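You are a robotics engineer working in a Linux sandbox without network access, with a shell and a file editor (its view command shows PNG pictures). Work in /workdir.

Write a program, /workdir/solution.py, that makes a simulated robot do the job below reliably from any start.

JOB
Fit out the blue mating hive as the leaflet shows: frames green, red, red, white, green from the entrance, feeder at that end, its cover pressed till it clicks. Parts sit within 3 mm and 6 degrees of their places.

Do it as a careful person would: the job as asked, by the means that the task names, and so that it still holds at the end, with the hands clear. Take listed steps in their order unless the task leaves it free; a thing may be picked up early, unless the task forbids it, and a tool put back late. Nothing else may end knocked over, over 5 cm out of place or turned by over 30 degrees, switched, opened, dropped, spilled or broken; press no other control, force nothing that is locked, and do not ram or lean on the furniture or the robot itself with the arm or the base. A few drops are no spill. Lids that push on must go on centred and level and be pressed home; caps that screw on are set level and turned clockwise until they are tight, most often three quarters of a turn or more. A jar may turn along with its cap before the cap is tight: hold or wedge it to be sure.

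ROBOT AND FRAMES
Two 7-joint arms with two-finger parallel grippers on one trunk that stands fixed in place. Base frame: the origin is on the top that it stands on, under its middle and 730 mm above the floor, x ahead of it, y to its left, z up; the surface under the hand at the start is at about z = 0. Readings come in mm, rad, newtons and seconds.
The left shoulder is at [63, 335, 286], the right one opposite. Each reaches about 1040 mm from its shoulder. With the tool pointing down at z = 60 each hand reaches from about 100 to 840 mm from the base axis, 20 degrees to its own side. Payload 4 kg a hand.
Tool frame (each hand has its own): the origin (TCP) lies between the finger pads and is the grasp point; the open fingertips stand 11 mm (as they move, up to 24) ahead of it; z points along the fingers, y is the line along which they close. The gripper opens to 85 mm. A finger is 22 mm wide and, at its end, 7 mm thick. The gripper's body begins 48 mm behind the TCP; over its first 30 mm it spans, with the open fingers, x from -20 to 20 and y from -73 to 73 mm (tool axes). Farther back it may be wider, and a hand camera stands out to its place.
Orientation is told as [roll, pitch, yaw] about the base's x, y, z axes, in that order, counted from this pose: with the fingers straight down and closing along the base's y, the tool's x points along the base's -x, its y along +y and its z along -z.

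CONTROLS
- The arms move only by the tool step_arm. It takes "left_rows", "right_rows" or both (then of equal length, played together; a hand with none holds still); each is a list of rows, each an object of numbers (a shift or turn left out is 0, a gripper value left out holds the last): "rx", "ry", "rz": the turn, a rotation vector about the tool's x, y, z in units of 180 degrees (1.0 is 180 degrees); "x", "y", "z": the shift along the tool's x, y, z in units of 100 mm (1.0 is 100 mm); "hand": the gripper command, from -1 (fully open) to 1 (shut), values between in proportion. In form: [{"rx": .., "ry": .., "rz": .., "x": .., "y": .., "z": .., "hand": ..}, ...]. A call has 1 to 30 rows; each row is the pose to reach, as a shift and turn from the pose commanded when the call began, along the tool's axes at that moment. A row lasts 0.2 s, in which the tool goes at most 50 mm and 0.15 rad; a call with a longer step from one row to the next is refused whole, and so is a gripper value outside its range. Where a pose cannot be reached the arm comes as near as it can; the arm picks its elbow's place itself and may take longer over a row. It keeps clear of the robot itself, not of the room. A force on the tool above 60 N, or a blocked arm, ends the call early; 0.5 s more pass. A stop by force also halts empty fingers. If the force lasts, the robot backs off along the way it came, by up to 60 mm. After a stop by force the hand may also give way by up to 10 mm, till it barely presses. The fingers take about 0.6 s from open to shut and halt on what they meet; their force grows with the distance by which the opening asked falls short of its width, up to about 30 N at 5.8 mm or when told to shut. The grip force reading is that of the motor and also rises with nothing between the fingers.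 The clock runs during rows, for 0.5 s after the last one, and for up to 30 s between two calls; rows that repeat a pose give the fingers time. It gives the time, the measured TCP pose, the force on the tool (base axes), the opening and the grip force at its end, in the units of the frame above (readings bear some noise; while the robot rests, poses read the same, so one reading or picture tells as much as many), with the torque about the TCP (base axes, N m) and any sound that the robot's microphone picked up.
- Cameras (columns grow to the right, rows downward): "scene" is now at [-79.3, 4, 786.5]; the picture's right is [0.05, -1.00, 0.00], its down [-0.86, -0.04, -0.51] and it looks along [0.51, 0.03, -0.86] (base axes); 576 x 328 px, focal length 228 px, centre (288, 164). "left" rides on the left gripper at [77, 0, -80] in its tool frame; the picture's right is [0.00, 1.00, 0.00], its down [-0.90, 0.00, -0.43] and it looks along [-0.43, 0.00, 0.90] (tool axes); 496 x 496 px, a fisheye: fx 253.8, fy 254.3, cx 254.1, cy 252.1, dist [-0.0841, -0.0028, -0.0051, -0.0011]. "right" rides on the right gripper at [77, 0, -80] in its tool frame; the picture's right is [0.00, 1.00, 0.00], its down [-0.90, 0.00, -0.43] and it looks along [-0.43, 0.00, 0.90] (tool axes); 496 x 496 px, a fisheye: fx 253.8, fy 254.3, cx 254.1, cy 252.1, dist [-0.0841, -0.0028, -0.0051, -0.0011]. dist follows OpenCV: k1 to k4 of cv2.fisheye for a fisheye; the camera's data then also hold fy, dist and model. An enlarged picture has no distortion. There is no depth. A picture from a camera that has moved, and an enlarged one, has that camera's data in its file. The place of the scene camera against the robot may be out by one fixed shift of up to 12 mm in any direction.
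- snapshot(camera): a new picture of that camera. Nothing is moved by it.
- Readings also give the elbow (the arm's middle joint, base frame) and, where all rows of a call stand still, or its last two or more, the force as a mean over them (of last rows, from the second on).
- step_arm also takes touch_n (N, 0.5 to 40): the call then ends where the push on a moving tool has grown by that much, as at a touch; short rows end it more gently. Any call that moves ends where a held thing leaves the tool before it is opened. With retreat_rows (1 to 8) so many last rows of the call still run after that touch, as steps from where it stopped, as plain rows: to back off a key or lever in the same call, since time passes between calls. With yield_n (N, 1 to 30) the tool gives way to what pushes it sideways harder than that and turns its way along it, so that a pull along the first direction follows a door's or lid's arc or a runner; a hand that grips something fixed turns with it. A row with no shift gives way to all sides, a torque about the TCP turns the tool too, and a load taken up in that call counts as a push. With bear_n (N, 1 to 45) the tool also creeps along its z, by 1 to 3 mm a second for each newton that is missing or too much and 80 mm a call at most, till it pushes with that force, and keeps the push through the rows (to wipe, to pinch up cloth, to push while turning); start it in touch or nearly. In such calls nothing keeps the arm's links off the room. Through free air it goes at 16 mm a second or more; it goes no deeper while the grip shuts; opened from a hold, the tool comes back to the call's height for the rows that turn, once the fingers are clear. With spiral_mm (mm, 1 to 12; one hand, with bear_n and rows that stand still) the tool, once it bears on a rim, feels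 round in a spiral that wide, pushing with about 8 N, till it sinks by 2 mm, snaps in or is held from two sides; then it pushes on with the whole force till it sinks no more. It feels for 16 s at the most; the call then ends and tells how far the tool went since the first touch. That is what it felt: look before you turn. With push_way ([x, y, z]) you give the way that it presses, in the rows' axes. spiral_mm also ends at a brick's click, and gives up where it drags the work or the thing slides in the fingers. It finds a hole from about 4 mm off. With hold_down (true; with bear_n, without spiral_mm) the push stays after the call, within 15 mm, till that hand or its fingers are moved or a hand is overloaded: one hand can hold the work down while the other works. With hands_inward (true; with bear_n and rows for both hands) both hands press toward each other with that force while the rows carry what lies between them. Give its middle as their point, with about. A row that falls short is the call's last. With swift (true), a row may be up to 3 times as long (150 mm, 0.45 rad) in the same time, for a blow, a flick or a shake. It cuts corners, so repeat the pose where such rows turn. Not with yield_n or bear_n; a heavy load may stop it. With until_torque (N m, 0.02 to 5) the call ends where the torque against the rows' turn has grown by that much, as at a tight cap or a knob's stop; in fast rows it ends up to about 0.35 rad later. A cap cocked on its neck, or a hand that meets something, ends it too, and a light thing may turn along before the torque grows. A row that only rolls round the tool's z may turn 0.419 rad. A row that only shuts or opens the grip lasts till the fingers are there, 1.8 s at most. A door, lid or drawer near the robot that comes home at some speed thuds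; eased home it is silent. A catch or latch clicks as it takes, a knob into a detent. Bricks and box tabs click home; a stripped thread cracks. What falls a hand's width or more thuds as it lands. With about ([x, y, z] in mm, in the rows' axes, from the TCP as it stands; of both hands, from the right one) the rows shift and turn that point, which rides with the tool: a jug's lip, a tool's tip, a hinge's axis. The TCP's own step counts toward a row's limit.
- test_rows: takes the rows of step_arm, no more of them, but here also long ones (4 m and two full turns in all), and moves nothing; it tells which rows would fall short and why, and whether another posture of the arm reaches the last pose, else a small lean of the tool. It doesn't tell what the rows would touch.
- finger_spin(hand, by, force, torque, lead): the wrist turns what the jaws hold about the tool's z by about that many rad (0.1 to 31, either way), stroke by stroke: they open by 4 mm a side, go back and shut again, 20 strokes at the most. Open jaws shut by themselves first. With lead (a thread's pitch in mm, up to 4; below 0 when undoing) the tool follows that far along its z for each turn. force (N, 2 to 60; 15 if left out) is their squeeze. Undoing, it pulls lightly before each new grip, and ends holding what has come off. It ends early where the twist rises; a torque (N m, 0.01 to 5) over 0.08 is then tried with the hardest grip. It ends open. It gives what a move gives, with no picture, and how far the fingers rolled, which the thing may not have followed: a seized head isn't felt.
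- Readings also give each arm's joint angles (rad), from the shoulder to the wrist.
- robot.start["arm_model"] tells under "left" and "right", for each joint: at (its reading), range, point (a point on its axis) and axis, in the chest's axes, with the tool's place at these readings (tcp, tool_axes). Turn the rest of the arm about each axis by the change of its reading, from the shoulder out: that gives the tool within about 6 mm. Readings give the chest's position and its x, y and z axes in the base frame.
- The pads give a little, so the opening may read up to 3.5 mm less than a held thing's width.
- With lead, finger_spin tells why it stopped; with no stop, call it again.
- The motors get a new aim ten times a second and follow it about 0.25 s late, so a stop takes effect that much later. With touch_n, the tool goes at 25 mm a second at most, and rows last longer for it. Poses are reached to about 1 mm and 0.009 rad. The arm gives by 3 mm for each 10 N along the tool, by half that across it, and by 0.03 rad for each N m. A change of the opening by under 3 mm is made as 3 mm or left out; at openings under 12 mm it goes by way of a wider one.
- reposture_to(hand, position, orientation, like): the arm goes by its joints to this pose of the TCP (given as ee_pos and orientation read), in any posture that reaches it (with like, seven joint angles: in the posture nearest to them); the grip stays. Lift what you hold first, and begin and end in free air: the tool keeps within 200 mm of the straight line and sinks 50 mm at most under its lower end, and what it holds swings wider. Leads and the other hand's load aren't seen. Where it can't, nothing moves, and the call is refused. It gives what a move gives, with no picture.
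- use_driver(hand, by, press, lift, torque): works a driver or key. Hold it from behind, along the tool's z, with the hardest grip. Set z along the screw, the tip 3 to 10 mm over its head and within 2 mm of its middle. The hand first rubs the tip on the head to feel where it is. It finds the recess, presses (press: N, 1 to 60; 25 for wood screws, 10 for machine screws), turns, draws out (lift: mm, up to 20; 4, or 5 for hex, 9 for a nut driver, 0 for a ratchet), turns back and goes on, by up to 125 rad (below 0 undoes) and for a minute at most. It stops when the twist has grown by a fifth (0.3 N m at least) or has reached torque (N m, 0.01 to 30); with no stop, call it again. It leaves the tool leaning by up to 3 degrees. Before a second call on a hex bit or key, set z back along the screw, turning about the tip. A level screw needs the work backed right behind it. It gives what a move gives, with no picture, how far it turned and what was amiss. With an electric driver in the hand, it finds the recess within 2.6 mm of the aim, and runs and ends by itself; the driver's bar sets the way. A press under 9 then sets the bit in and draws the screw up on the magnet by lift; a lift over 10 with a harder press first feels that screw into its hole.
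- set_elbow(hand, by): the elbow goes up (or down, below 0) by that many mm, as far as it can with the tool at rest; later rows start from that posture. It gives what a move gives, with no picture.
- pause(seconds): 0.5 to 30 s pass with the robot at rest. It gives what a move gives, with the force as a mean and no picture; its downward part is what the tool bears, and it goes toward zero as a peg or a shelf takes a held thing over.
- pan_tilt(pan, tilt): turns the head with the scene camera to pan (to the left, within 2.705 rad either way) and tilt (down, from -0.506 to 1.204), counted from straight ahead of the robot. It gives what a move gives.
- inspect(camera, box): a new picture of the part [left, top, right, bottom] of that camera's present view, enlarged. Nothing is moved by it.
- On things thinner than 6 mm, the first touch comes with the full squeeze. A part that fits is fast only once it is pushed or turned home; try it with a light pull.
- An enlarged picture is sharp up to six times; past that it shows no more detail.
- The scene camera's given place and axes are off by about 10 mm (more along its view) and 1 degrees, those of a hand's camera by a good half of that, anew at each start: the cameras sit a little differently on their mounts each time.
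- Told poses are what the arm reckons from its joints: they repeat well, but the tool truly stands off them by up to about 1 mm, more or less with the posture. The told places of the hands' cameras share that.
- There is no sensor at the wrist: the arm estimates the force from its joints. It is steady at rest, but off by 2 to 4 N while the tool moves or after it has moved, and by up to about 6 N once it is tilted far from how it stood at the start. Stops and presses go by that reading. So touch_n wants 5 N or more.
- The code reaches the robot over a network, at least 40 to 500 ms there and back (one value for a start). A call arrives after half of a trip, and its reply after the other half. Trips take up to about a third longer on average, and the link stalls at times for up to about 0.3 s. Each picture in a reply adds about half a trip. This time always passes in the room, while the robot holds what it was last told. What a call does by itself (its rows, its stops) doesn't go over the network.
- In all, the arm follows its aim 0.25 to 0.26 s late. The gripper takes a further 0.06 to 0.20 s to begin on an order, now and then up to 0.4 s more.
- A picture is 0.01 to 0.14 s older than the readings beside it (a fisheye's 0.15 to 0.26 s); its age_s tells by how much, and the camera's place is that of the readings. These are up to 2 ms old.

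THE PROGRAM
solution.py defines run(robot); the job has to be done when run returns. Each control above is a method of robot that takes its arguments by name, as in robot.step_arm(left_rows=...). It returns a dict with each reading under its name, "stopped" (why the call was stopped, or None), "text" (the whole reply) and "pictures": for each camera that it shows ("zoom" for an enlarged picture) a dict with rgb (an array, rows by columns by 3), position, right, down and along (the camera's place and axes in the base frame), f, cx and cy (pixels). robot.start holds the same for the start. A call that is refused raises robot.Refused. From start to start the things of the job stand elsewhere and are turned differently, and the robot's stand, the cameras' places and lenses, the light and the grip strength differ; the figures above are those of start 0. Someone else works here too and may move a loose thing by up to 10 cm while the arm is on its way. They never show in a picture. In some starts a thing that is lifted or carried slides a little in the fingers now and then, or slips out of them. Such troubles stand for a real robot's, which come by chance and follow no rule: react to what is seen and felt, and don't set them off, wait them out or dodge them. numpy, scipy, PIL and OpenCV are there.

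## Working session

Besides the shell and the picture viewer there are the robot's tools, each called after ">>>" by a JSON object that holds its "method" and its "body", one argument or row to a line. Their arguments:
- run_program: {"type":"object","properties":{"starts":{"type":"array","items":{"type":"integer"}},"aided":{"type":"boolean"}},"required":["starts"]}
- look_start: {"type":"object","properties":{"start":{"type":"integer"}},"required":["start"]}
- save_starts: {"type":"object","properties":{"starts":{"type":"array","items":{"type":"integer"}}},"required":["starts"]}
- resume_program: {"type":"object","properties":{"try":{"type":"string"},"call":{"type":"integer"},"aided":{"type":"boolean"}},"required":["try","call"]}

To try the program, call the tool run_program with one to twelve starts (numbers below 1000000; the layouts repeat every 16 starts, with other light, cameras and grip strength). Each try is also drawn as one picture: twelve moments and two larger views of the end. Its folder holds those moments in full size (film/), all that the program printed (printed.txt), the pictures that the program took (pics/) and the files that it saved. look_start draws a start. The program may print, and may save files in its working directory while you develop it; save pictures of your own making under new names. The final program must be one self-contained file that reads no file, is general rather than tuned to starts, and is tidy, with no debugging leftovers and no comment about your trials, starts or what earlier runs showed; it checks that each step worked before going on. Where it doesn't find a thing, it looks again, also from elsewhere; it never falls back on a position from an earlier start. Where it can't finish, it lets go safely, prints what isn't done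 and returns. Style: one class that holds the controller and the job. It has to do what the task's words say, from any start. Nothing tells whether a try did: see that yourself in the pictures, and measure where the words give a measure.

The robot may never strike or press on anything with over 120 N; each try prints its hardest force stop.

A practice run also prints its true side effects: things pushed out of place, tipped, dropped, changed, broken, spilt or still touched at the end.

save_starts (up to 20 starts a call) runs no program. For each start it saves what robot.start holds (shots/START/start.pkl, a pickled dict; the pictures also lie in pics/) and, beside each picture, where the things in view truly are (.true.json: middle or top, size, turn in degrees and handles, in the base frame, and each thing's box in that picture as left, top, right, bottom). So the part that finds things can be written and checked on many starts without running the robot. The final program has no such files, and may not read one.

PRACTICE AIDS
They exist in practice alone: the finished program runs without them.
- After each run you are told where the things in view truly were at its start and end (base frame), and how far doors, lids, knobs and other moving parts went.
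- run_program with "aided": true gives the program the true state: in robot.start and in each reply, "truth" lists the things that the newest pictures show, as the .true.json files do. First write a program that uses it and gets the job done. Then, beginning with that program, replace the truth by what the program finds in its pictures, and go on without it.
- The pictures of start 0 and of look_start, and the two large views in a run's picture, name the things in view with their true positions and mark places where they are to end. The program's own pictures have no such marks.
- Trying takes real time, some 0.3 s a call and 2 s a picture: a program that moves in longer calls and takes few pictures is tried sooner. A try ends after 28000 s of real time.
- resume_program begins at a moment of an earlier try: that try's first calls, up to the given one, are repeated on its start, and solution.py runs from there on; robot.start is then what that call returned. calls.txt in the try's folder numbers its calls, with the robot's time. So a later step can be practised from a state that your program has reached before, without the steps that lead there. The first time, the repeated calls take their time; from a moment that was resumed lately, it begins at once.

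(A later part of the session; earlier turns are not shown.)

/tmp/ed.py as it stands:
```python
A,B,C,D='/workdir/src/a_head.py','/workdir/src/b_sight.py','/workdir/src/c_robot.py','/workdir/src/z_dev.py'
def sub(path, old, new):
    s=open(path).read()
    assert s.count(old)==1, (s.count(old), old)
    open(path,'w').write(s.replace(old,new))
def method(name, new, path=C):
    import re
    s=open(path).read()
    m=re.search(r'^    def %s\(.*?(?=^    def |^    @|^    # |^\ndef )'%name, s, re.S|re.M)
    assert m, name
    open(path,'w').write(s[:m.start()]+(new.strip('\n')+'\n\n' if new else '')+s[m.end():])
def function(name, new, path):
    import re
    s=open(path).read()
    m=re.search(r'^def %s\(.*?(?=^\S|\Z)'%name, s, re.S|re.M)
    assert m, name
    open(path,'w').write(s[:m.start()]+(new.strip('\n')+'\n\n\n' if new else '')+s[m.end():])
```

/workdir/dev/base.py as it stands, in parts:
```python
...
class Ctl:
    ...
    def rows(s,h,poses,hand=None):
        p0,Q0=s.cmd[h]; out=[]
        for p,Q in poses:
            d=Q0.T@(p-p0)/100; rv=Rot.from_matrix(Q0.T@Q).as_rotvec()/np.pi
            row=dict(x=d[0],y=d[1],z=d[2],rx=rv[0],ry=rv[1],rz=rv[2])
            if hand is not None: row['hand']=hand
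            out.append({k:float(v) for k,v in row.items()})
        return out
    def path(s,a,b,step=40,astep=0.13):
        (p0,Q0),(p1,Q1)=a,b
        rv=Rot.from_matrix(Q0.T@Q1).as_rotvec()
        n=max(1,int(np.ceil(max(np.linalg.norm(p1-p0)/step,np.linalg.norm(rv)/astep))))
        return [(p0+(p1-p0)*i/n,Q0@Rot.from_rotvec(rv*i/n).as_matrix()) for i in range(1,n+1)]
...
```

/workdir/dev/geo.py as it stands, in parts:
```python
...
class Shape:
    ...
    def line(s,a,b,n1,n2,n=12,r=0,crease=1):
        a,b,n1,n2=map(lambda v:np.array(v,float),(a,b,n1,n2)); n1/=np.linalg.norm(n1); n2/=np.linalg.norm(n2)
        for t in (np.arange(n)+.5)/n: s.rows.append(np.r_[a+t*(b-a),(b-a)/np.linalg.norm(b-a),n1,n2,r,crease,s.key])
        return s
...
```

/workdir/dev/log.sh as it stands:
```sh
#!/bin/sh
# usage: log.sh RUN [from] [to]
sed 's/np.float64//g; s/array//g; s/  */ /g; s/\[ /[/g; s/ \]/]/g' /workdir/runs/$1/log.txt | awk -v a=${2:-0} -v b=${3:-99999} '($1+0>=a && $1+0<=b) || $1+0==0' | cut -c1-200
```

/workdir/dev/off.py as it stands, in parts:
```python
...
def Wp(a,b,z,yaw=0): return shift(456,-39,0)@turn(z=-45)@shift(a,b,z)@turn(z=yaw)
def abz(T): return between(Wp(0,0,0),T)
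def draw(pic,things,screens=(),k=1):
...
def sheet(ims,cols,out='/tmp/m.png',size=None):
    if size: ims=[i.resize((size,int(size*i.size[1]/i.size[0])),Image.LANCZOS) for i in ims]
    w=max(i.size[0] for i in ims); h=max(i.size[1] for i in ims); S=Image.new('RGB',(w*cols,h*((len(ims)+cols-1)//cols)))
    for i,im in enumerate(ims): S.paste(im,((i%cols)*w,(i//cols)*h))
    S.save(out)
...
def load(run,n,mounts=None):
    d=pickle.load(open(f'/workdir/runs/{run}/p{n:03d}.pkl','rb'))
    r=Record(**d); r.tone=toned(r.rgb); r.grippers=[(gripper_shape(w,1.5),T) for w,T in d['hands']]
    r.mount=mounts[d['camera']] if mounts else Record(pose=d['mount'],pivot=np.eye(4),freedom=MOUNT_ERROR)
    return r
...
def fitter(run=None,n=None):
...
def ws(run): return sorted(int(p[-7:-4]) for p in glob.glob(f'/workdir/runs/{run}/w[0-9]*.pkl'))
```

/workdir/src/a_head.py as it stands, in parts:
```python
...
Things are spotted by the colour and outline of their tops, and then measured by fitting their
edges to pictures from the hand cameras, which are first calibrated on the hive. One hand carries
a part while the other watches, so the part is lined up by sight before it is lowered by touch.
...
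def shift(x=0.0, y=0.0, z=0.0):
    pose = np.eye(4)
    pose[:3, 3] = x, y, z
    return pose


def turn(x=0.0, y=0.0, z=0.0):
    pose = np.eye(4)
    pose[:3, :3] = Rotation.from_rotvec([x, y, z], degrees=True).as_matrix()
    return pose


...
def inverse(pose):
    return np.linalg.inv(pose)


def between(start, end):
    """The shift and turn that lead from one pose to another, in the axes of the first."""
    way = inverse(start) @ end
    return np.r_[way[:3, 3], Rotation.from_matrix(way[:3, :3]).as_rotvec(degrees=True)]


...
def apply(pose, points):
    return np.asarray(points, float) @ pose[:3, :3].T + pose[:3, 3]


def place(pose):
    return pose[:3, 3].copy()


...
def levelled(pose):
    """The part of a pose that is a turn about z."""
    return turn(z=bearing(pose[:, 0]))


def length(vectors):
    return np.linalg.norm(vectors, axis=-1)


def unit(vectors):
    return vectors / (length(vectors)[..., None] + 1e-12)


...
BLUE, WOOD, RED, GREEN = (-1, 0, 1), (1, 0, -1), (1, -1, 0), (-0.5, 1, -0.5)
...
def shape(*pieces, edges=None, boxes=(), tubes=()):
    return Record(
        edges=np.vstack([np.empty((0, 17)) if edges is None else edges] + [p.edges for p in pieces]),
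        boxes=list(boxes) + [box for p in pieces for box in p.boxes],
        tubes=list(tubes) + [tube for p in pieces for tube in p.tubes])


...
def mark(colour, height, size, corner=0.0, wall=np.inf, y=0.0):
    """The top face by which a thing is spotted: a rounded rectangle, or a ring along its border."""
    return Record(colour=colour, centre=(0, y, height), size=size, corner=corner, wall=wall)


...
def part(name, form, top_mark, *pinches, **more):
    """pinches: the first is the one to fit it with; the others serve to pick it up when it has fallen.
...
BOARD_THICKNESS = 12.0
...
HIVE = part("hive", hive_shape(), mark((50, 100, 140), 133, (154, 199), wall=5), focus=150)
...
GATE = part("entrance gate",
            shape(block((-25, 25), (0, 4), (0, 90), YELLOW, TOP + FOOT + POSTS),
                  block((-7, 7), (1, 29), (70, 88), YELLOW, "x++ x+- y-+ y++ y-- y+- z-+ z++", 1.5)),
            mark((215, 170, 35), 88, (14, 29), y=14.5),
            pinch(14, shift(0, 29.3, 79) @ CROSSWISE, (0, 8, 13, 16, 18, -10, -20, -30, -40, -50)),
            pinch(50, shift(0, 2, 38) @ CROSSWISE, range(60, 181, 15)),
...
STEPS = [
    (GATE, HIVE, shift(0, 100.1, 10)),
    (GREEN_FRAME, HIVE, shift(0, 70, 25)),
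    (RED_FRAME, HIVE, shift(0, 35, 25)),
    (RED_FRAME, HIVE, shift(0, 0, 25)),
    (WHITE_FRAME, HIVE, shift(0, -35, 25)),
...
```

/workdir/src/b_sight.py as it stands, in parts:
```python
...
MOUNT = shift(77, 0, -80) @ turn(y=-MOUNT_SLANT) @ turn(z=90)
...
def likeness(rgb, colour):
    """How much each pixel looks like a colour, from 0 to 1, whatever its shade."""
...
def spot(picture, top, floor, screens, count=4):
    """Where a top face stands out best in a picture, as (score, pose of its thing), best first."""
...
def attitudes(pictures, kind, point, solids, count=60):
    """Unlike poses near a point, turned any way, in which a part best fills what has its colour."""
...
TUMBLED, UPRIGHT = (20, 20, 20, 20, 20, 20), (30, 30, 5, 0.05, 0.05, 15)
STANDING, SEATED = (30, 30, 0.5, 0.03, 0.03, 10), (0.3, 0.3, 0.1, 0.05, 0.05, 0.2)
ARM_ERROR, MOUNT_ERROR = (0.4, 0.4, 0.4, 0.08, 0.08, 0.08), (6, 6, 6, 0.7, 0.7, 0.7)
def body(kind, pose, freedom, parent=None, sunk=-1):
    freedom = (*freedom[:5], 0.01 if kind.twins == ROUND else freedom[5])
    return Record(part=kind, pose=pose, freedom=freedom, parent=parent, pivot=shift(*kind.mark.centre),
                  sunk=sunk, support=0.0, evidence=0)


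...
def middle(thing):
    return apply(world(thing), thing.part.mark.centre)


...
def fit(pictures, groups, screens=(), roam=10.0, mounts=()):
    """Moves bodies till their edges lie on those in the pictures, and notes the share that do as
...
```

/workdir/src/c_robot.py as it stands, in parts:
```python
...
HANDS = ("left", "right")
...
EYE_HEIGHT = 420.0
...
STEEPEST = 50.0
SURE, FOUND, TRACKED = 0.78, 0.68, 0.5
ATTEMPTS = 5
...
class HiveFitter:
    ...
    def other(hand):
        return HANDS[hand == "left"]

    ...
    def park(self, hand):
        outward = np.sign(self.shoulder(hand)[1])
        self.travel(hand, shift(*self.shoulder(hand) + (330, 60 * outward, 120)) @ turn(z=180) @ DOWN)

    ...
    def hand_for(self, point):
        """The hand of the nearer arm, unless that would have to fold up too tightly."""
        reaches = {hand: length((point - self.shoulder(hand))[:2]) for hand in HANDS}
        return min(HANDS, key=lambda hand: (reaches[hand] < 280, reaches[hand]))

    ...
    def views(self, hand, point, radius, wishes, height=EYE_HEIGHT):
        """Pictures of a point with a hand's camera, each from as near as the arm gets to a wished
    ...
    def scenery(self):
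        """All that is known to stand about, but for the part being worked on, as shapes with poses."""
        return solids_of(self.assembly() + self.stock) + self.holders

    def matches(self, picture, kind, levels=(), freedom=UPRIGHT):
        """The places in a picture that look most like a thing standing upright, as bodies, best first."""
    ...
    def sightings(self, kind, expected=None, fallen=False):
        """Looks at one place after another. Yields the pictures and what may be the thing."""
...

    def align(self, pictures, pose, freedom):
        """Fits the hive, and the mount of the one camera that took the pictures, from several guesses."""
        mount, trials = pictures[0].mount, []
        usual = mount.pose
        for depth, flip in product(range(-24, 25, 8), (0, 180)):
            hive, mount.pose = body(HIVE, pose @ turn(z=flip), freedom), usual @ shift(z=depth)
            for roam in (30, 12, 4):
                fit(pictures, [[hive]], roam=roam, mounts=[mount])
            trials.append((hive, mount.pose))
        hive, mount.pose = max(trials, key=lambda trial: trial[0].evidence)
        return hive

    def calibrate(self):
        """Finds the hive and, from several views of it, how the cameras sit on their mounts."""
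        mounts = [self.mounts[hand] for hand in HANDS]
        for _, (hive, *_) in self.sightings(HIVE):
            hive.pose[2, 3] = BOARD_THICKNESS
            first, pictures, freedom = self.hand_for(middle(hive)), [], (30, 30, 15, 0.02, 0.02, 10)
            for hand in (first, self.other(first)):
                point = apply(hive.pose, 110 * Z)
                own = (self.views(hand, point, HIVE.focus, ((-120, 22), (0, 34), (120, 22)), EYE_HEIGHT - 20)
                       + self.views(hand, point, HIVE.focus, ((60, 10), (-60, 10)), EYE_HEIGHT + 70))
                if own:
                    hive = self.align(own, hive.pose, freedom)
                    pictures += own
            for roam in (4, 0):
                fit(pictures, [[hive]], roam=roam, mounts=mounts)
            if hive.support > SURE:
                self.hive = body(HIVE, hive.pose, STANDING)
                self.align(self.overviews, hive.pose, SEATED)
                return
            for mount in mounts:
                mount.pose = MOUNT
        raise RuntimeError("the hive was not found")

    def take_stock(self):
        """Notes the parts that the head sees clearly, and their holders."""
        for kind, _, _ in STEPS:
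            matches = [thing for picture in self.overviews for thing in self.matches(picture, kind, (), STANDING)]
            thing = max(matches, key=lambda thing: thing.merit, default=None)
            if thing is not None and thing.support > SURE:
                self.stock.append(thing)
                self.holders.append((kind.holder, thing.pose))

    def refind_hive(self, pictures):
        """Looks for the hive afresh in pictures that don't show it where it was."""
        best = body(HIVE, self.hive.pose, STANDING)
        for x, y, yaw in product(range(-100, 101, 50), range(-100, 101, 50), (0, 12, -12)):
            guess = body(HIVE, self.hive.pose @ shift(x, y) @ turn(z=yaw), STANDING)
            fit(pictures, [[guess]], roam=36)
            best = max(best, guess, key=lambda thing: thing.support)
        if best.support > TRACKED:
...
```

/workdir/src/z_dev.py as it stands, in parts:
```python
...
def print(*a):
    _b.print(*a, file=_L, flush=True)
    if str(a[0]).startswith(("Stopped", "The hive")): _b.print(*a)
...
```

```bash
cd /workdir && cat > dev/k2.py <<'EOF'
exec(open('/workdir/dev/off.py').read())
import os
runs=[os.path.basename(d) for d in sorted(glob.glob('/workdir/runs/01[12]_start*'))]
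TRUE=Wp(30.1,-40.15,12)
for run in runs:
  for cam,ns in (('right',(14,16,18,20,22)),('left',(25,27,29,31,33))):
    mount=Record(pose=MOUNT,pivot=np.eye(4),freedom=MOUNT_ERROR)
    ps=[load(run,n,{cam:mount}) for n in ns]
    t0=time.time(); rows=[];rhs=[];ys=[]
    for p in ps:
        sc,T=max((c for lv in (12,) for c in spot(p,HIVE.mark,lv,(),1)),key=lambda c:c[0])
        cam_=p.pose@MOUNT; d=unit(place(T)-place(cam_)); P=EYE-np.outer(d,d)
        rows.append(np.c_[P,-P@cam_[:3,:3]]); rhs.append(P@place(T)); ys.append(round(between(TRUE,T)[5]))
    A_=np.vstack(rows+[np.diag([0,0,1,.2,.2,.2])]); b_=np.r_[np.concatenate(rhs),0,0,145,0,0,0]
    x=np.linalg.lstsq(A_,b_,rcond=None)[0]
    res=length((np.vstack(rows)@x-np.concatenate(rhs)).reshape(-1,3))
    out=[]
    for depth in (-8,0,8):
        mount.pose=MOUNT@shift(*x[3:])@shift(z=depth); h=body(HIVE,shift(*x[:3]-(0,0,133))@levelled(TRUE),(30,30,15,.02,.02,10))
        for roam in (8,4,2): fit(ps,[[h]],roam=roam,mounts=[mount])
        out.append((h.support,between(MOUNT,mount.pose)[:3],between(TRUE,h.pose)[[0,1,2,5]]))
    b=max(out,key=lambda o:o[0])
    print(run,cam[0],'c',apply(inverse(TRUE),x[:3])-(0,0,133),'m',x[3:],'res',res.round(0),[round(float(o[0]),2) for o in out],b[1],b[2],ys)
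EOF
python3 dev/k2.py 2>&1 | sed 's/  */ /g'
```

```text
011_start0 r c [ 0.59 -1.51 -0.81] m [-5.53 5.93 -0.15] res [2. 1. 2. 2. 1.] [0.85, 0.85, 0.85] [-6.53 2.46 -4.54] [-0.07 -0.01 0.1 -0.29] [180, 180, 180, 180, 180]
011_start0 l c [-0.28 -0.16 -0.91] m [-3.18 -3.5 -1.86] res [1. 1. 0. 2. 2.] [0.89, 0.89, 0.89] [-3.43 -3.43 4.2 ] [ 0.15 -0.05 -0.82 0.18] [180, 180, 180, 180, 180]
011_start13 r c [ 0.71 -1.44 -1.09] m [-0.96 4.67 -1.31] res [1. 1. 1. 2. 1.] [0.85, 0.85, 0.85] [-0.96 1.38 -1.71] [ 0.56 -0.35 -0.84 -0.38] [180, 180, 180, 180, 180]
011_start13 l c [ 0.44 -5.18 -2.83] m [ 2.44 0.53 16.7 ] res [12. 8. 3. 2. 7.] [0.87, 0.87, 0.61] [-0.44 -3.64 3.73] [ 0.9 -0.25 0.12 -0. ] [180, 180, 180, 180, 180]
011_start21 r c [-5.63 3.43 -3.72] m [ 0.71 4.07 74.93] res [18. 20. 2. 4. 5.] [0.21, 0.23, 0.15] [16.73 -2.05 50.41] [-0.12 4.51 20.83 0.45] [90, 90, 180, 180, 180]
011_start21 l c [-4.64 -5.49 -3.47] m [ 1.78 8.43 50.61] res [10. 2. 5. 10. 17.] [0.43, 0.43, 0.32] [-1.63 -0.51 60.99] [ -0.3 -1.53 -23.43 0.21] [180, 180, 180, 180, 180]
011_start22 r c [-0.15 0.07 -0.75] m [ 1.87 1.3 -0.92] res [1. 1. 1. 1. 1.] [0.84, 0.84, 0.84] [4.21 0.11 4.67] [-0.14 0.45 -0.51 -0.85] [180, 180, 180, 180, 180]
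011_start22 l c [-0.17 -0.28 -0.69] m [ 5.64 0.81 -0.78] res [1. 1. 1. 1. 1.] [0.85, 0.85, 0.85] [ 5.5 2.64 -1.95] [-0.21 0.05 -0.14 -0.94] [180, 180, 180, 180, 180]
011_start23 r c [-0.43 0.3 -0.79] m [-0.68 -0.03 -1.14] res [1. 1. 1. 1. 1.] [0.85, 0.84, 0.85] [ 1.69 -1.72 -4.43] [-0.42 0.32 0.17 -0.2 ] [180, 180, 180, 180, 180]
011_start23 l c [-0.87 1.42 -1.29] m [-5.37 4.42 -0.6 ] res [3. 3. 1. 1. 1.] [0.9, 0.9, 0.9] [-5.54 -1.9 -6.15] [-1.35 1.12 1.35 0.41] [180, 180, 180, 180, 180]
011_start3 r c [-1.29 0.68 -1.13] m [ 2.53 2.41 -1.15] res [1. 1. 1. 2. 1.] [0.85, 0.85, 0.85] [5.79 5.12 3.76] [-1.48 0.78 -0.99 -0.83] [180, 180, 180, 180, 180]
011_start3 l c [ 0.22 0.87 -0.9 ] m [ 7.22 3.58 -0.73] res [1. 1. 1. 1. 1.] [0.86, 0.86, 0.87] [5.21 1.72 6.51] [0.22 1.32 0.13 0.21] [180, 180, 180, 180, 180]
012_start24 r c [ 0.43 -1.17 -0.61] m [ 0.11 0.35 -0.69] res [1. 0. 0. 2. 2.] [0.85, 0.85, 0.85] [-1.19 0.65 3.5 ] [ 0.85 -0.51 0.43 0.11] [180, 180, 180, 180, 180]
012_start24 l c [-1.43 -4.18 -2.43] m [-0.87 -2.57 17.37] res [12. 7. 4. 2. 7.] [0.9, 0.9, 0.9] [-4.4 -3.69 3.29] [-0.76 0.39 -0.1 0.15] [180, 180, 180, 180, 180]
012_start25 r c [-0.35 -6.97 -1.39] m [-1.1 4.94 48.14] res [ 6. 9. 18. 6. 9.] [0.22, 0.22, 0.29] [ 3.23 4.53 45.78] [ 2.04 -4.19 -4.25 -0.13] [180, 180, 180, 180, 180]
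012_start25 l c [-1.56 -6.66 -3.89] m [ 0.69 11.85 46.26] res [10. 2. 5. 11. 17.] [0.37, 0.37, 0.29] [-4.3 0.23 64.19] [ -0.8 -3.27 -23.73 -1.79] [180, 180, 180, 180, 180]
012_start26 r c [ 0.37 -0.01 -0.89] m [-2.94 11.45 -0.23] res [1. 2. 3. 1. 0.] [0.84, 0.84, 0.84] [-2.2 6.16 1.28] [ 0.24 -0.18 -1.05 -0.13] [180, 180, 180, 180, 180]
012_start26 l c [4.6 0.22 0.36] m [-0.98 -0.32 27.67] res [ 8. 14. 5. 7. 4.] [0.4, 0.34, 0.35] [-0.75 9.7 7.22] [ 0.18 -5.82 16.28 2.44] [180, 90, 180, 180, 180]
012_start27 r c [ 3.02 -0.35 -1.84] m [ 2.92 19.91 41.28] res [10. 5. 8. 8. 14.] [0.32, 0.32, 0.24] [20.72 2.63 23.74] [-0.15 -2.14 1.6 -0.42] [90, 90, 180, 180, 90]
012_start27 l c [-7.84 1.54 -3.83] m [-0.14 2.86 88.91] res [ 4. 15. 22. 15. 5.] [0.2, 0.14, 0.19] [-5.96 14.38 90.53] [-17.61 6.2 -3. -0.91] [180, 90, 90, 90, 180]
012_start28 r c [-13.42 -1.81 -0.56] m [ 8.62 3.7 81.45] res [16. 19. 7. 6. 5.] [0.19, 0.16, 0.14] [11.82 2.12 73.67] [-19.76 -7.76 5.68 -0.02] [90, 90, 180, 90, 180]
012_start28 l c [-2.49 -5.47 -2.53] m [ 5.91 2.37 15.85] res [11. 7. 3. 1. 6.] [0.85, 0.85, 0.85] [-1.46 -0.62 7.37] [-0.48 -0.62 -0.96 0.21] [180, 180, 180, 180, 180]
012_start29 r c [ 0.38 1.11 -0.94] m [ 2.64 -0.36 -0.5 ] res [0. 1. 1. 2. 1.] [0.85, 0.85, 0.84] [2.04 0.47 7.1 ] [ 0.61 1.59 -0.24 -0.19] [180, 180, 180, 180, 180]
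012_start29 l c [-0.3 1.36 -0.54] m [-2.88 4.22 -0.22] res [1. 0. 0. 1. 1.] [0.91, 0.91, 0.91] [-5.82 3.43 -2.08] [-0.01 1.15 -0.2 0.12] [180, 180, 180, 180, 180]
012_start30 r c [ 6.67 -3.51 1.09] m [ -5.91 2.22 112.68] res [17. 6. 8. 14. 20.] [0.18, 0.2, 0.14] [ -0.84 -5.47 129.58] [ 8.91 -0.07 -26.22 -1.43] [90, 90, 90, 180, 90]
012_start30 l c [ 0.67 0.38 -0.41] m [-5.15 -0.7 -1.11] res [0. 1. 1. 1. 1.] [0.88, 0.88, 0.88] [-0.95 -5.59 2.49] [-0.07 1. 1.35 0.06] [180, 180, 180, 180, 180]
012_start31 r c [ 0.55 1.3 -0.78] m [ 3.5 4.86 -0.95] res [1. 1. 1. 1. 1.] [0.82, 0.82, 0.82] [4.32 4.62 1.89] [ 0.22 0.97 0.2 -0.51] [180, 180, 180, 180, 180]
012_start31 l c [ 0.13 1.15 -0.86] m [-1.94 4.33 -1.09] res [1. 2. 1. 1. 1.] [0.87, 0.87, 0.87] [-5.15 3.76 -0.9 ] [-0.03 0.95 0.31 0.45] [180, 180, 180, 180, 180]
012_start32 r c [-0.82 -4.18 1.9 ] m [11.28 2.59 37.99] res [ 9. 13. 5. 13. 6.] [0.39, 0.3, 0.3] [14.48 7.31 25.68] [-2.6 1.78 -0.95 0.29] [180, 90, 180, 180, 180]
012_start32 l c [-1.58 -0.7 -0.18] m [ 1.22 -2.9 0.11] res [1. 1. 1. 0. 1.] [0.85, 0.85, 0.85] [ 3.15 -3.07 -3.21] [-1.05 -0.06 1.03 -0.27] [180, 180, 180, 180, 180]
012_start33 r c [-0.81 -0.45 -0.77] m [ 6.04 1.02 -0.79] res [1. 1. 1. 2. 1.] [0.83, 0.83, 0.83] [ 4.13 0.05 -0.4 ] [-0.57 -0.2 0.75 -0.08] [180, 180, 180, 180, 180]
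012_start33 l c [ 5.68 -0. -1.44] m [-0.55 11.51 33.57] res [11. 10. 10. 9. 2.] [0.38, 0.38, 0.3] [10.07 18.99 30.18] [ 4.6 1.85 -6.77 -2.39] [180, 90, 90, 180, 180]
012_start34 r c [ 0.06 0.23 -0.55] m [-1.35 -5.26 -0.6 ] res [1. 1. 1. 1. 0.] [0.84, 0.84, 0.84] [ 1.11 -4.09 -3.63] [-0.27 0.28 0.74 -0.11] [180, 180, 180, 180, 180]
012_start34 l c [-1.62 1.24 -0.73] m [-1.27 4.53 -0.92] res [1. 1. 0. 1. 1.] [0.89, 0.89, 0.89] [2.66 2.73 0.85] [-1.69 1.49 -0.02 0.12] [180, 180, 180, 180, 180]
012_start35 r c [ 0.46 -0.21 -0.73] m [-2.8 1.95 -1.16] res [1. 1. 1. 1. 1.] [0.82, 0.82, 0.82] [-0.56 -1.14 -4.57] [-0.01 -0.1 0.44 -0.42] [180, 180, 180, 180, 180]
012_start35 l c [ 1.27 -0.82 -0.97] m [-0.4 -0.74 -1.69] res [1. 1. 1. 1. 1.] [0.46, 0.86, 0.86] [ 0.03 -3.7 7.08] [ 0.72 -0.66 -0.82 0.25] [180, 180, 180, 180, 180]
```

```bash
cd /workdir && cat > dev/k3.py <<'EOF'
exec(open('/workdir/dev/off.py').read())
import os,copy
runs=[os.path.basename(d) for d in sorted(glob.glob('/workdir/runs/01[12]_start*'))]
TRUE=Wp(30.1,-40.15,12)
RIM=copy.copy(HIVE); e=HIVE.shape.edges; RIM.shape=shape(edges=e[(e[:,14:]==BLUE).all(1)],boxes=HIVE.shape.boxes)
s=fitter()
for run in runs[int(sys.argv[1])::2]:
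  mount=Record(pose=MOUNT,pivot=np.eye(4),freedom=MOUNT_ERROR)
  first=s.matches(load(run,12,{'right':mount}),HIVE,(0,24))[0].pose.copy(); first[2,3]=12
  if abs(between(TRUE,first)[5])>90: first=first@turn(z=180)
  for cam,ns,pose in (('right',(14,16,18,20,22),first),('left',(25,27,29,31,33),TRUE@shift(1,-1,1))):
    mount=Record(pose=MOUNT,pivot=np.eye(4),freedom=MOUNT_ERROR)
    ps=[load(run,n,{cam:mount}) for n in ns]; line=[]
    for kind,roams in ((HIVE,(30,12)),(HIVE,(12,6)),(RIM,(30,12)),(RIM,(15,6))):
        r=''
        for depth in range(-18,19,9):
            mount.pose=MOUNT@shift(z=depth); h=body(kind,pose,(30,30,15,.02,.02,10))
            for roam in roams: fit(ps,[[h]],roam=roam,mounts=[mount])
            h.part=HIVE; fit(ps,[[h]],roam=3,mounts=[mount])
            r+='#' if h.support>.79 else '.'
        line.append(r)
    print(run,cam[0],*line,between(TRUE,pose)[[0,1,5]],flush=True)
EOF
(OMP_NUM_THREADS=1 python3 dev/k3.py 0 > /tmp/k0 & OMP_NUM_THREADS=1 python3 dev/k3.py 1 > /tmp/k1; wait); cat /tmp/k0 /tmp/k1
```

```text
011_start0 r ##### ##### ##### ##### [5.18 1.22 0.02]
011_start0 l .###. .#### .#### .#### [ 1. -1.  0.]
011_start21 r .##.# ##### ####. ####. [2.29 2.68 0.19]
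011_start21 l ...## .#### ..### ..### [ 1. -1.  0.]
011_start23 r ##### ##### ####. ##### [-0.87 -2.1   0.31]
011_start23 l ##### .#### ##### ##### [ 1. -1.  0.]
012_start24 r ..### .#### .#### .#### [ 0.64 -0.46 -0.16]
012_start24 l .#### .#### .##.# .##.# [ 1. -1.  0.]
012_start26 r ..##. ..... .###. .##.# [5.08 9.15 0.23]
012_start26 l ###.. ###.. ##.#. ####. [ 1. -1.  0.]
012_start28 r ###.. ####. ####. ##.#. [-6.49 -5.27 -0.01]
012_start28 l ..##. .#### .###. .#### [ 1. -1.  0.]
012_start30 r ..### ..### ..### ..### [-0.78 -2.57  0.09]
012_start30 l .##.# .#### .##.# .#### [ 1. -1.  0.]
012_start32 r ####. ##### .##.. .#..# [-12.32  -2.04   0.41]
012_start32 l .#### ##### ##### ##### [ 1. -1.  0.]
012_start34 r ####. .#### ##### ##### [-0.46 -6.44 -0.12]
012_start34 l ..#.. .#### ##### .#### [ 1. -1.  0.]
011_start13 r .###. .#### .###. ##### [ 1.94  2.11 -0.01]
011_start13 l .###. .#### .##.. .#### [ 1. -1.  0.]
011_start22 r .#### .#### .#### .#### [-0.34  2.02 -0.02]
011_start22 l .###. ##### ###.. ##### [ 1. -1.  0.]
011_start3 r ..### .#### ..### .#### [-3.09  3.49 -0.6 ]
011_start3 l .###. .#### .#### .#### [ 1. -1.  0.]
012_start25 r ..### ..### ..### ..### [ 0.47 -0.11 -0.1 ]
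012_start25 l ..##. ..### ..##. ..### [ 1. -1.  0.]
012_start27 r .###. ###.. ###.. .###. [-4.09  7.07 -0.07]
012_start27 l ##### ####. ##... ####. [ 1. -1.  0.]
012_start29 r .#### ..### ..### ..### [-1.38  1.82  0.05]
012_start29 l .#### .#### ###.# ##### [ 1. -1.  0.]
012_start31 r .###. .###. ..##. ..##. [-1.53  6.38 -0.16]
012_start31 l .##.# .#### .#### ##### [ 1. -1.  0.]
012_start33 r .#### .###. .#### .#### [-6.32  1.67  0.21]
012_start33 l ##### ##### ##.#. ####. [ 1. -1.  0.]
012_start35 r .##.. ##### ####. ####. [ 2.78 -0.43 -0.72]
012_start35 l ..##. ..### .###. .#### [ 1. -1.  0.]
```

```bash
cd /workdir && cat > /tmp/e1.py <<'EOF'
exec(open('/tmp/ed.py').read())
method('align','''
    def align(self, pictures, pose, freedom):
        """Fits the hive, and the mount of the one camera that took the pictures, from several guesses."""
        mount = pictures[0].mount

        def trial(hive_pose, mount_pose, roam):
            hive, mount.pose = body(HIVE, hive_pose, freedom), mount_pose
            for share in (1, 0.4, 0.15):
                fit(pictures, [[hive]], roam=share * roam, mounts=[mount])
            return hive.evidence, hive, mount.pose

        guesses = [(pose, mount.pose @ shift(z=depth), roam) for depth in range(-24, 25, 8) for roam in (12, 36)]
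        for _ in range(2):
            _, hive, mount.pose = max((trial(*guess) for guess in guesses), key=lambda result: result[0])
            guesses = [(hive.pose @ turn(z=flip), mount.pose, 6) for flip in (0, 180)]
        return hive
''')
method('calibrate','''
    def calibrate(self):
        """Finds the hive and, from several views of it, how the hands' cameras sit on their mounts."""
        mounts = [self.mounts[hand] for hand in HANDS]
        for _, (hive, *_) in self.sightings(HIVE):
            hive.pose[2, 3] = BOARD_THICKNESS
            first, pictures, supports = self.hand_for(middle(hive)), [], []
            for hand in (first, self.other(first)):
                point = apply(hive.pose, 110 * Z)
                own = (self.views(hand, point, HIVE.focus, ((-120, 22), (0, 34), (120, 22)), EYE_HEIGHT - 20)
                       + self.views(hand, point, HIVE.focus, ((60, 10), (-60, 10)), EYE_HEIGHT + 70))
                if own:
                    hive = self.align(own, hive.pose, (30, 30, 15, 0.02, 0.02, 10))
                    pictures += own
                    supports.append(hive.support)
            for roam in (4, 0):
                fit(pictures, [[hive]], roam=roam, mounts=mounts)
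            if min(supports + [hive.support]) > SURE:
                self.hive = body(HIVE, hive.pose, STANDING)
                return
            for mount in mounts:
                mount.pose = MOUNT
        raise RuntimeError("the hive was not found")
''')
method('take_stock','''
    def take_stock(self):
        """Calibrates the head's camera on the hive, and notes the parts that it sees clearly."""
        for hand in HANDS:
            self.park(hand)
        picture = self.picture("scene", apply(self.hive.pose, 70 * Z), 220)
        if self.align([picture], self.hive.pose, SEATED).support < SURE:
            picture.mount.pose = np.eye(4)
            return
        for kind, _, _ in STEPS:
            matches = [thing for picture in self.overviews for thing in self.matches(picture, kind, (), STANDING)]
            thing = max(matches, key=lambda thing: thing.merit, default=None)
            if thing is not None and thing.support > SURE:
                self.stock.append(thing)
                self.holders.append((kind.holder, thing.pose))
''')
sub(C,"SURE, FOUND, TRACKED = 0.78, 0.68, 0.5","SURE, FOUND, TRACKED = 0.75, 0.68, 0.5")
EOF
python3 /tmp/e1.py; dev/log.sh 016_start27 628 745 | grep -v views; dev/log.sh 016_start27 251 345 | grep -v views | head -20
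```

```text
 628.0 FOUND crown board #200 [190, 192, 194, 196, 198, 200] fallen sup 0.96 ev 1117 [-120.06 -43.88 12.93 0.02 0.08 -0.55] cpu 18
 628.0 plan left pinch 0 tool yaw 134 slant 0.1 up [-120.06 -43.88 163.05] over [29.75 -39.07 163.05 -0.01 0.01 -0.17] cpu 0
 649.4 #207 step_arm {} stopped in row 5 (left hand): TOUCH []
 649.4 feel left 8.7 [0.2, 0.9, 2.2]
 650.7 take #208 False 0.96 [-120.02 -43.94 13.01 0.02 0.05 -0.56] 25.9 0.0
 676.2 sighting crown board left [212, 214, 216] at [-120.14 -57.95] [((0.99), 603), ((0.98), 589), ((0.52), 27)] [-120.18 -44.08 12.88 -0. -0. -0.54]
 718.2 FOUND crown board #222 [212, 214, 216, 218, 220, 222] fallen sup 0.95 ev 1099 [-120.14 -44.01 12.97 -0.02 0.06 -0.54] cpu 15
 718.2 plan left pinch 0 tool yaw 134 slant 0.1 up [-120.14 -44.01 163.05] over [29.75 -39.07 163.05 -0.01 0.01 -0.17] cpu 0
 739.2 #229 step_arm {} stopped in row 5 (left hand): TOUCH []
 739.2 feel left 9.1 [-0.1, -1.0, -1.5]
 740.4 take #230 False 0.95 [-120.04 -44.05 12.94 -0.01 0.02 -0.55] 25.9 0.0
Stopped, as the crown board would not go into its place. Not fitted: green frame, red frame, red frame, white frame, green frame, crown board, queen cage, feeder, bee guard, feeder cover, roof.
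cpu 149.646675332 calls 276
 251.0 FOUND entrance gate #64 [58, 60, 62, 64] fallen sup 0.95 ev 321 [375.32 206.69 32.45 -0.07 -138.63 114.61] cpu 13
 251.0 plan right RELAY pinch 1 tool yaw 45 slant 25.8 up [375.32 206.69 139.45] over [29.92 69.04 170.86 0.01 0.02 -0.3] cpu 1
 273.9 take #72 True 0.94 [375.43 206.14 32.85 -0.07 -138.38 114.75] 50.0 40.4
 279.1 NOTE refused ('reposture_to',) right [430. -66.97 321.44] it found no way there; nothing moved
 279.1 TRAVEL right [146.82 350.78 -82.24 -14.27 29.96 137.82] [0.073, 0.908, 0.065, 0.522, -0.356, 1.384, -2.391]
 279.1 NOTE refused ('reposture_to',) left [658.76 -333.38 231.57] it found no way there; nothing moved
 279.1 TRAVEL left [270.53 726.43 172.48 111.02 -46.29 92.38] [-0.152, 0.056, 0.045, 1.485, -0.002, 1.6, 0.202]
 300.8 feel left 418.2 [1.0, 6.2, 3.8]
 300.8 take #83 False 0.57 [352.79 172.85 306.18 -1.08 -138.48 114.55] 28.4 0.1
 301.8 MOVE SHORT left [335.52 159.44 -270.36 59.69 -26.16 52.27] [1.025, 1.091, 1.108, 0.555, -0.017, 2.049, 0.604] [3.0, 5.9, 3.0]
 301.8 NOTE refused ('reposture_to',) left [659.55 -333.45 231.18] it found no way there; nothing moved
 301.8 TRAVEL left [337.12 158.65 -271.29 59.04 -26.63 52.61] [1.025, 1.091, 1.108, 0.555, -0.017, 2.049, 0.604]
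 307.1 feel left 398.2 [0.6, 4.6, 1.2]
 307.1 take #89 False 0.69 [352.76 173.61 308.35 -0.24 -140.74 111.86] 28.4 0.1
 308.1 MOVE SHORT left [331.29 121.71 -264.01 55.49 -27.47 50.15] [1.035, 1.136, 1.107, 0.494, 0.014, 2.054, 0.63] [1.6, 4.7, 1.7]
 308.1 NOTE refused ('reposture_to',) left [659.59 -333.28 230.99] it found no way there; nothing moved
 308.1 TRAVEL left [327.24 119.82 -270.42 54.22 -25.66 51.2] [1.035, 1.136, 1.107, 0.494, 0.014, 2.054, 0.63]
 313.1 feel left 378.9 [1.6, 6.7, 2.2]
 313.1 take #95 False 0.57 [352.25 173.64 306.05 1.35 -138.62 114.25] 28.4 0.1
 314.2 MOVE SHORT left [324.29 85.8 -254.03 48.79 -26.53 50.66] [1.058, 1.185, 1.218, 0.431, -0.054, 2.054, 0.695] [0.8, 6.7, 1.3]
```

```bash
cd /workdir && cat > dev/t.py <<'EOF'
exec(open('/workdir/dev/off.py').read())
ims=[]
for run,n in (('016_start24',283),('016_start25',92)):
    s=fitter(run,n)
    ims+=[draw(p,[s.thing],s.scenery()) for p in (s.pics[0],s.pics[1],s.pics[-1])]
ims+=[Image.fromarray(load('016_start26',n).rgb) for n in sorted(int(p[-7:-4]) for p in glob.glob('/workdir/runs/016_start26/p0[56]*.pkl'))[:3]]
sheet(ims,3)
EOF
python3 dev/t.py; dev/log.sh 016_start26 175 400 | head -12
```

```text
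 176.3 take #46 True 0.94 [395.58 104.33 10.36 -0.03 -0.01 -0.7] 14.0 32.4
 179.9 DROP at [328.58 97.4 78.56]
 183.4 insert #52 False [296.77 141.02 66.51 -0.05 -0.05 0.04]
 211.7 views right [328.58 111.94 70.] [56, 58, 60] 
 211.7 sighting entrance gate right [56, 58, 60] at [328.58 111.94] [((0.61), 74), ((0.61), 69), ((0.6), 64)] [375.09 55.65 -3.51 -46.86 -61.21 17.23]
 255.8 views right [301.23 104.68 6.26] [62, 64, 66] 
 282.9 views right [204.63 -43.48 70.] [68, 70, 72] 
 319.9 views right [145.59 -200.26 70.] [74, 76, 78] 
 319.9 sighting entrance gate right [74, 76, 78] at [145.59 -200.26] [((0.73), 19), ((0.63), 14), ((0.62), 14)] [218.28 -7.92 12.03 15.83 -4.34 125.42]
 354.1 views right [221.6 -30.15 98.34] [80, 82, 84] 
 377.6 views right [255.15 -408.75 70.] [86, 88, 90] 
 395.8 survey [92, 93, 94, 95, 96, 97]
```

View /tmp/m.png

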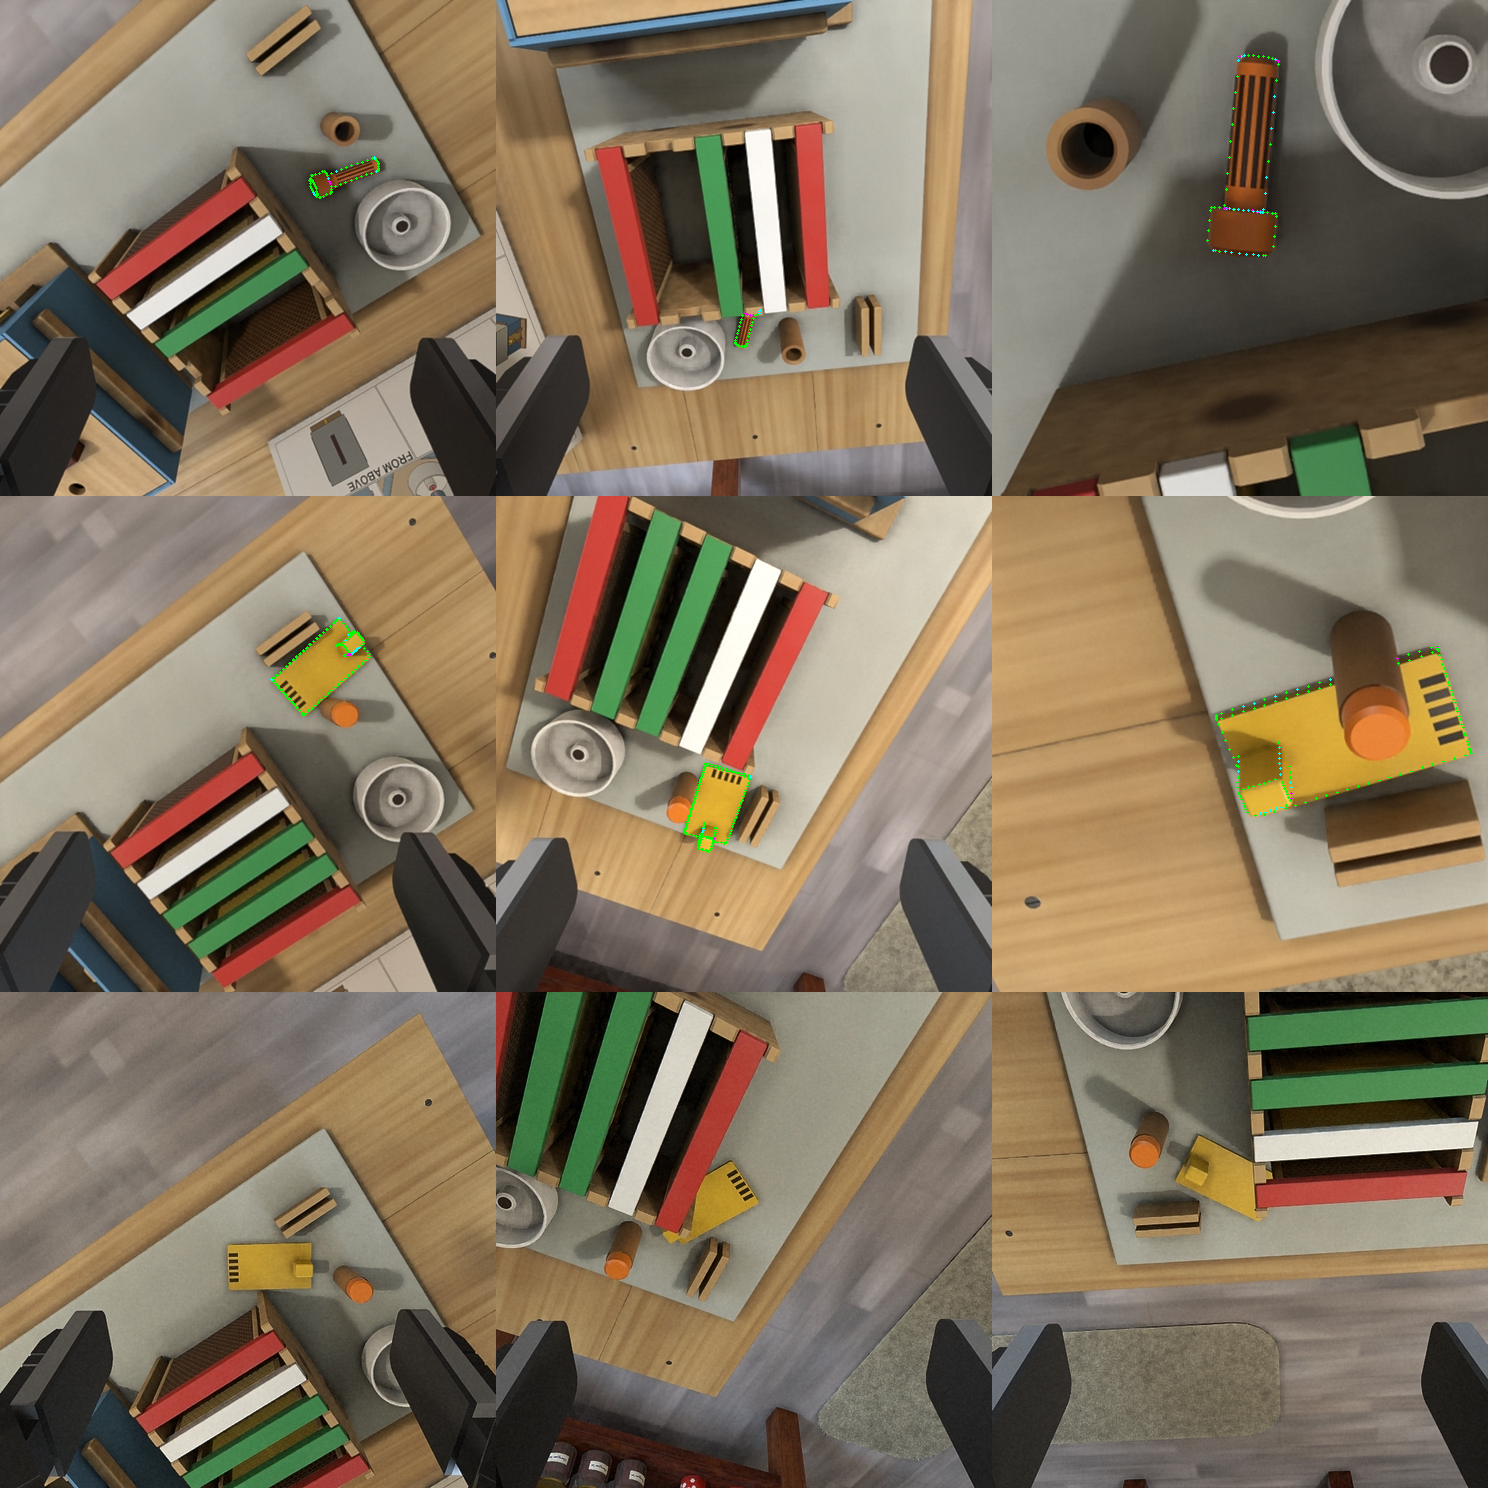

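```bash
cd /workdir && cat > dev/t.py <<'EOF'
exec(open('/workdir/dev/off.py').read())
run='016_start26'
s=fitter(run,ws(run)[1]); ps=[load(run,n) for n in (56,58,60)]
print([(x.part.name,abz(x.pose)[:3]) for x in s.stock]); print([abz(T)[:3] for f,T in s.holders])
t0=time.time(); P=attitudes(ps,GATE,ps[0].point,s.scenery()); print(time.time()-t0)
th=[body(GATE,p,TUMBLED) for p in P]
for i,t in enumerate(th):
    a=abz(t.pose@shift(0,2,45))[:3]; up=t.pose[2,:3].copy()
    for roam in (8,3): fit(ps,[[t]],s.scenery(),roam=roam)
    if i<25 or t.support>.55: print(i,a,up,'%.2f'%t.support,t.evidence,abz(t.pose@shift(0,2,45))[:3],t.pose[2,:3])
ims=[Image.fromarray((255*likeness(p.rgb,GATE.mark.colour)).astype(np.uint8)).convert('RGB') for p in ps]
ims+=[draw(p,[th[0]],s.scenery()) for p in ps]
sheet(ims,3)
EOF
python3 dev/t.py
```

```text
[('green frame', array([239.42, -67.57,  18.42])), ('red frame', array([ 238.37, -102.75,   18.51])), ('red frame', array([240.03,  37.18,  18.52])), ('white frame', array([239.54,   2.22,  18.54])), ('green frame', array([239.08, -32.67,  18.51])), ('crown board', array([-165.95,  -47.84,   11.54])), ('queen cage', array([396.35,  15.88,  14.36])), ('feeder cover', array([-203.48,  118.24,   11.44])), ('roof', array([-366.18,  -35.38,   11.49]))]
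[array([239.42, -67.57,  18.42]), array([ 238.37, -102.75,   18.51]), array([240.03,  37.18,  18.52]), array([239.54,   2.22,  18.54]), array([239.08, -32.67,  18.51]), array([-165.95,  -47.84,   11.54]), array([396.35,  15.88,  14.36]), array([-203.48,  118.24,   11.44]), array([-366.18,  -35.38,   11.49]), array([395.85, 105.31,   9.64])]
1.4866118431091309
0 [354.54  71.93  25.03] [-0.84 -0.4   0.38] 0.29 -156.0 [340.14  80.88  39.66] [-0.86 -0.46  0.23]
1 [337.6   74.4   48.72] [ 0.22 -0.41  0.88] 0.37 -93.0 [330.7   78.25  59.83] [ 0.27 -0.43  0.86]
2 [339.94  89.01  21.87] [-0.22 -0.53 -0.82] 0.31 -156.0 [332.86  83.39  42.52] [-0.39 -0.32 -0.86]
3 [324.9   71.24  29.35] [-0.88 -0.34 -0.34] 0.56 39.0 [331.46  70.02  25.76] [-0.76 -0.63 -0.19]
4 [360.74  81.02  46.5 ] [ 0.24 -0.5   0.83] 0.24 -179.0 [355.56  76.25  49.6 ] [ 0.19 -0.49  0.85]
5 [338.44  78.34  40.3 ] [-0.06 -0.37 -0.93] 0.23 -206.0 [331.8   85.13  45.52] [-0.01 -0.34 -0.94]
6 [331.5   62.26  37.5 ] [-0.09  0.62 -0.78] 0.43 -47.0 [330.23  63.47  36.41] [ 0.12  0.72 -0.69]
7 [336.04  52.07  50.76] [ 0.07  0.38 -0.92] 0.38 -92.0 [335.16  61.27  39.58] [ 0.15  0.53 -0.83]
8 [357.19  69.85  41.6 ] [-0.9  -0.4  -0.19] 0.38 -87.0 [344.14  82.2   37.53] [-0.9  -0.43  0.07]
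9 [353.02  70.88  35.43] [-0.84 -0.34 -0.41] 0.27 -171.0 [341.63  74.4   35.28] [-0.98 -0.13 -0.12]
10 [351.31  73.56  28.67] [ 0.86 -0.43 -0.28] 0.49 -7.0 [343.18  85.41  30.82] [ 0.94 -0.33 -0.06]
11 [339.14  64.76  46.92] [-0.18 -0.05 -0.98] 0.34 -107.0 [340.13  58.12  36.78] [-0.17 -0.1  -0.98]
12 [325.47  73.65  24.4 ] [-0.89 -0.35  0.29] 0.60 64.0 [331.04  71.77  20.07] [-0.7  -0.69  0.18]
13 [348.44  58.06  26.9 ] [0.24 0.95 0.2 ] 0.34 -121.0 [339.6   65.4   26.61] [0.13 0.91 0.38]
14 [337.85  66.4   42.72] [-0.48 -0.1  -0.87] 0.28 -159.0 [333.98  68.82  43.89] [-0.46  0.08 -0.89]
15 [347.52  69.75   9.83] [ 0.84 -0.21  0.5 ] 0.61 74.0 [336.46  77.06   5.38] [ 0.66 -0.72  0.23]
16 [369.63  84.57  29.6 ] [ 0.23 -0.47  0.85] 0.23 -175.0 [368.65  80.45  23.36] [ 0.2  -0.36  0.91]
17 [340.37  94.38   9.58] [-0.49 -0.39 -0.78] 0.31 -146.0 [339.05  94.7   18.09] [-0.76 -0.39 -0.53]
18 [339.28  53.34  37.84] [-0.55  0.09 -0.83] 0.26 -139.0 [340.19  47.97  49.01] [-0.48  0.02 -0.88]
19 [349.64  77.16  32.94] [-0.91 -0.41 -0.08] 0.43 -52.0 [342.02  84.34  29.69] [-0.94 -0.33  0.09]
20 [289.83  82.38  34.6 ] [-0.92 -0.17 -0.36] 0.19 -226.0 [287.83  85.05  42.88] [-0.72 -0.15 -0.68]
21 [340.36  82.23  32.09] [-0.37  0.37  0.85] 0.28 -192.0 [332.89  83.54  41.8 ] [-0.39  0.31  0.87]
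22 [313.96  72.77  36.67] [-0.64 -0.13 -0.76] 0.42 -51.0 [316.22  79.12  24.91] [-0.59 -0.43 -0.68]
23 [311.27 101.39  34.09] [ 0.9  -0.42  0.12] 0.20 -185.0 [319.55  98.53  36.94] [ 0.86 -0.43  0.26]
24 [336.53  75.78  50.09] [-0.42  0.36 -0.83] 0.34 -128.0 [338.4   80.06  46.45] [-0.41  0.42 -0.81]
42 [324.02  71.49  24.68] [ 0.93 -0.3  -0.22] 0.61 69.0 [331.04  71.88  20.17] [ 0.7  -0.68 -0.2 ]
```

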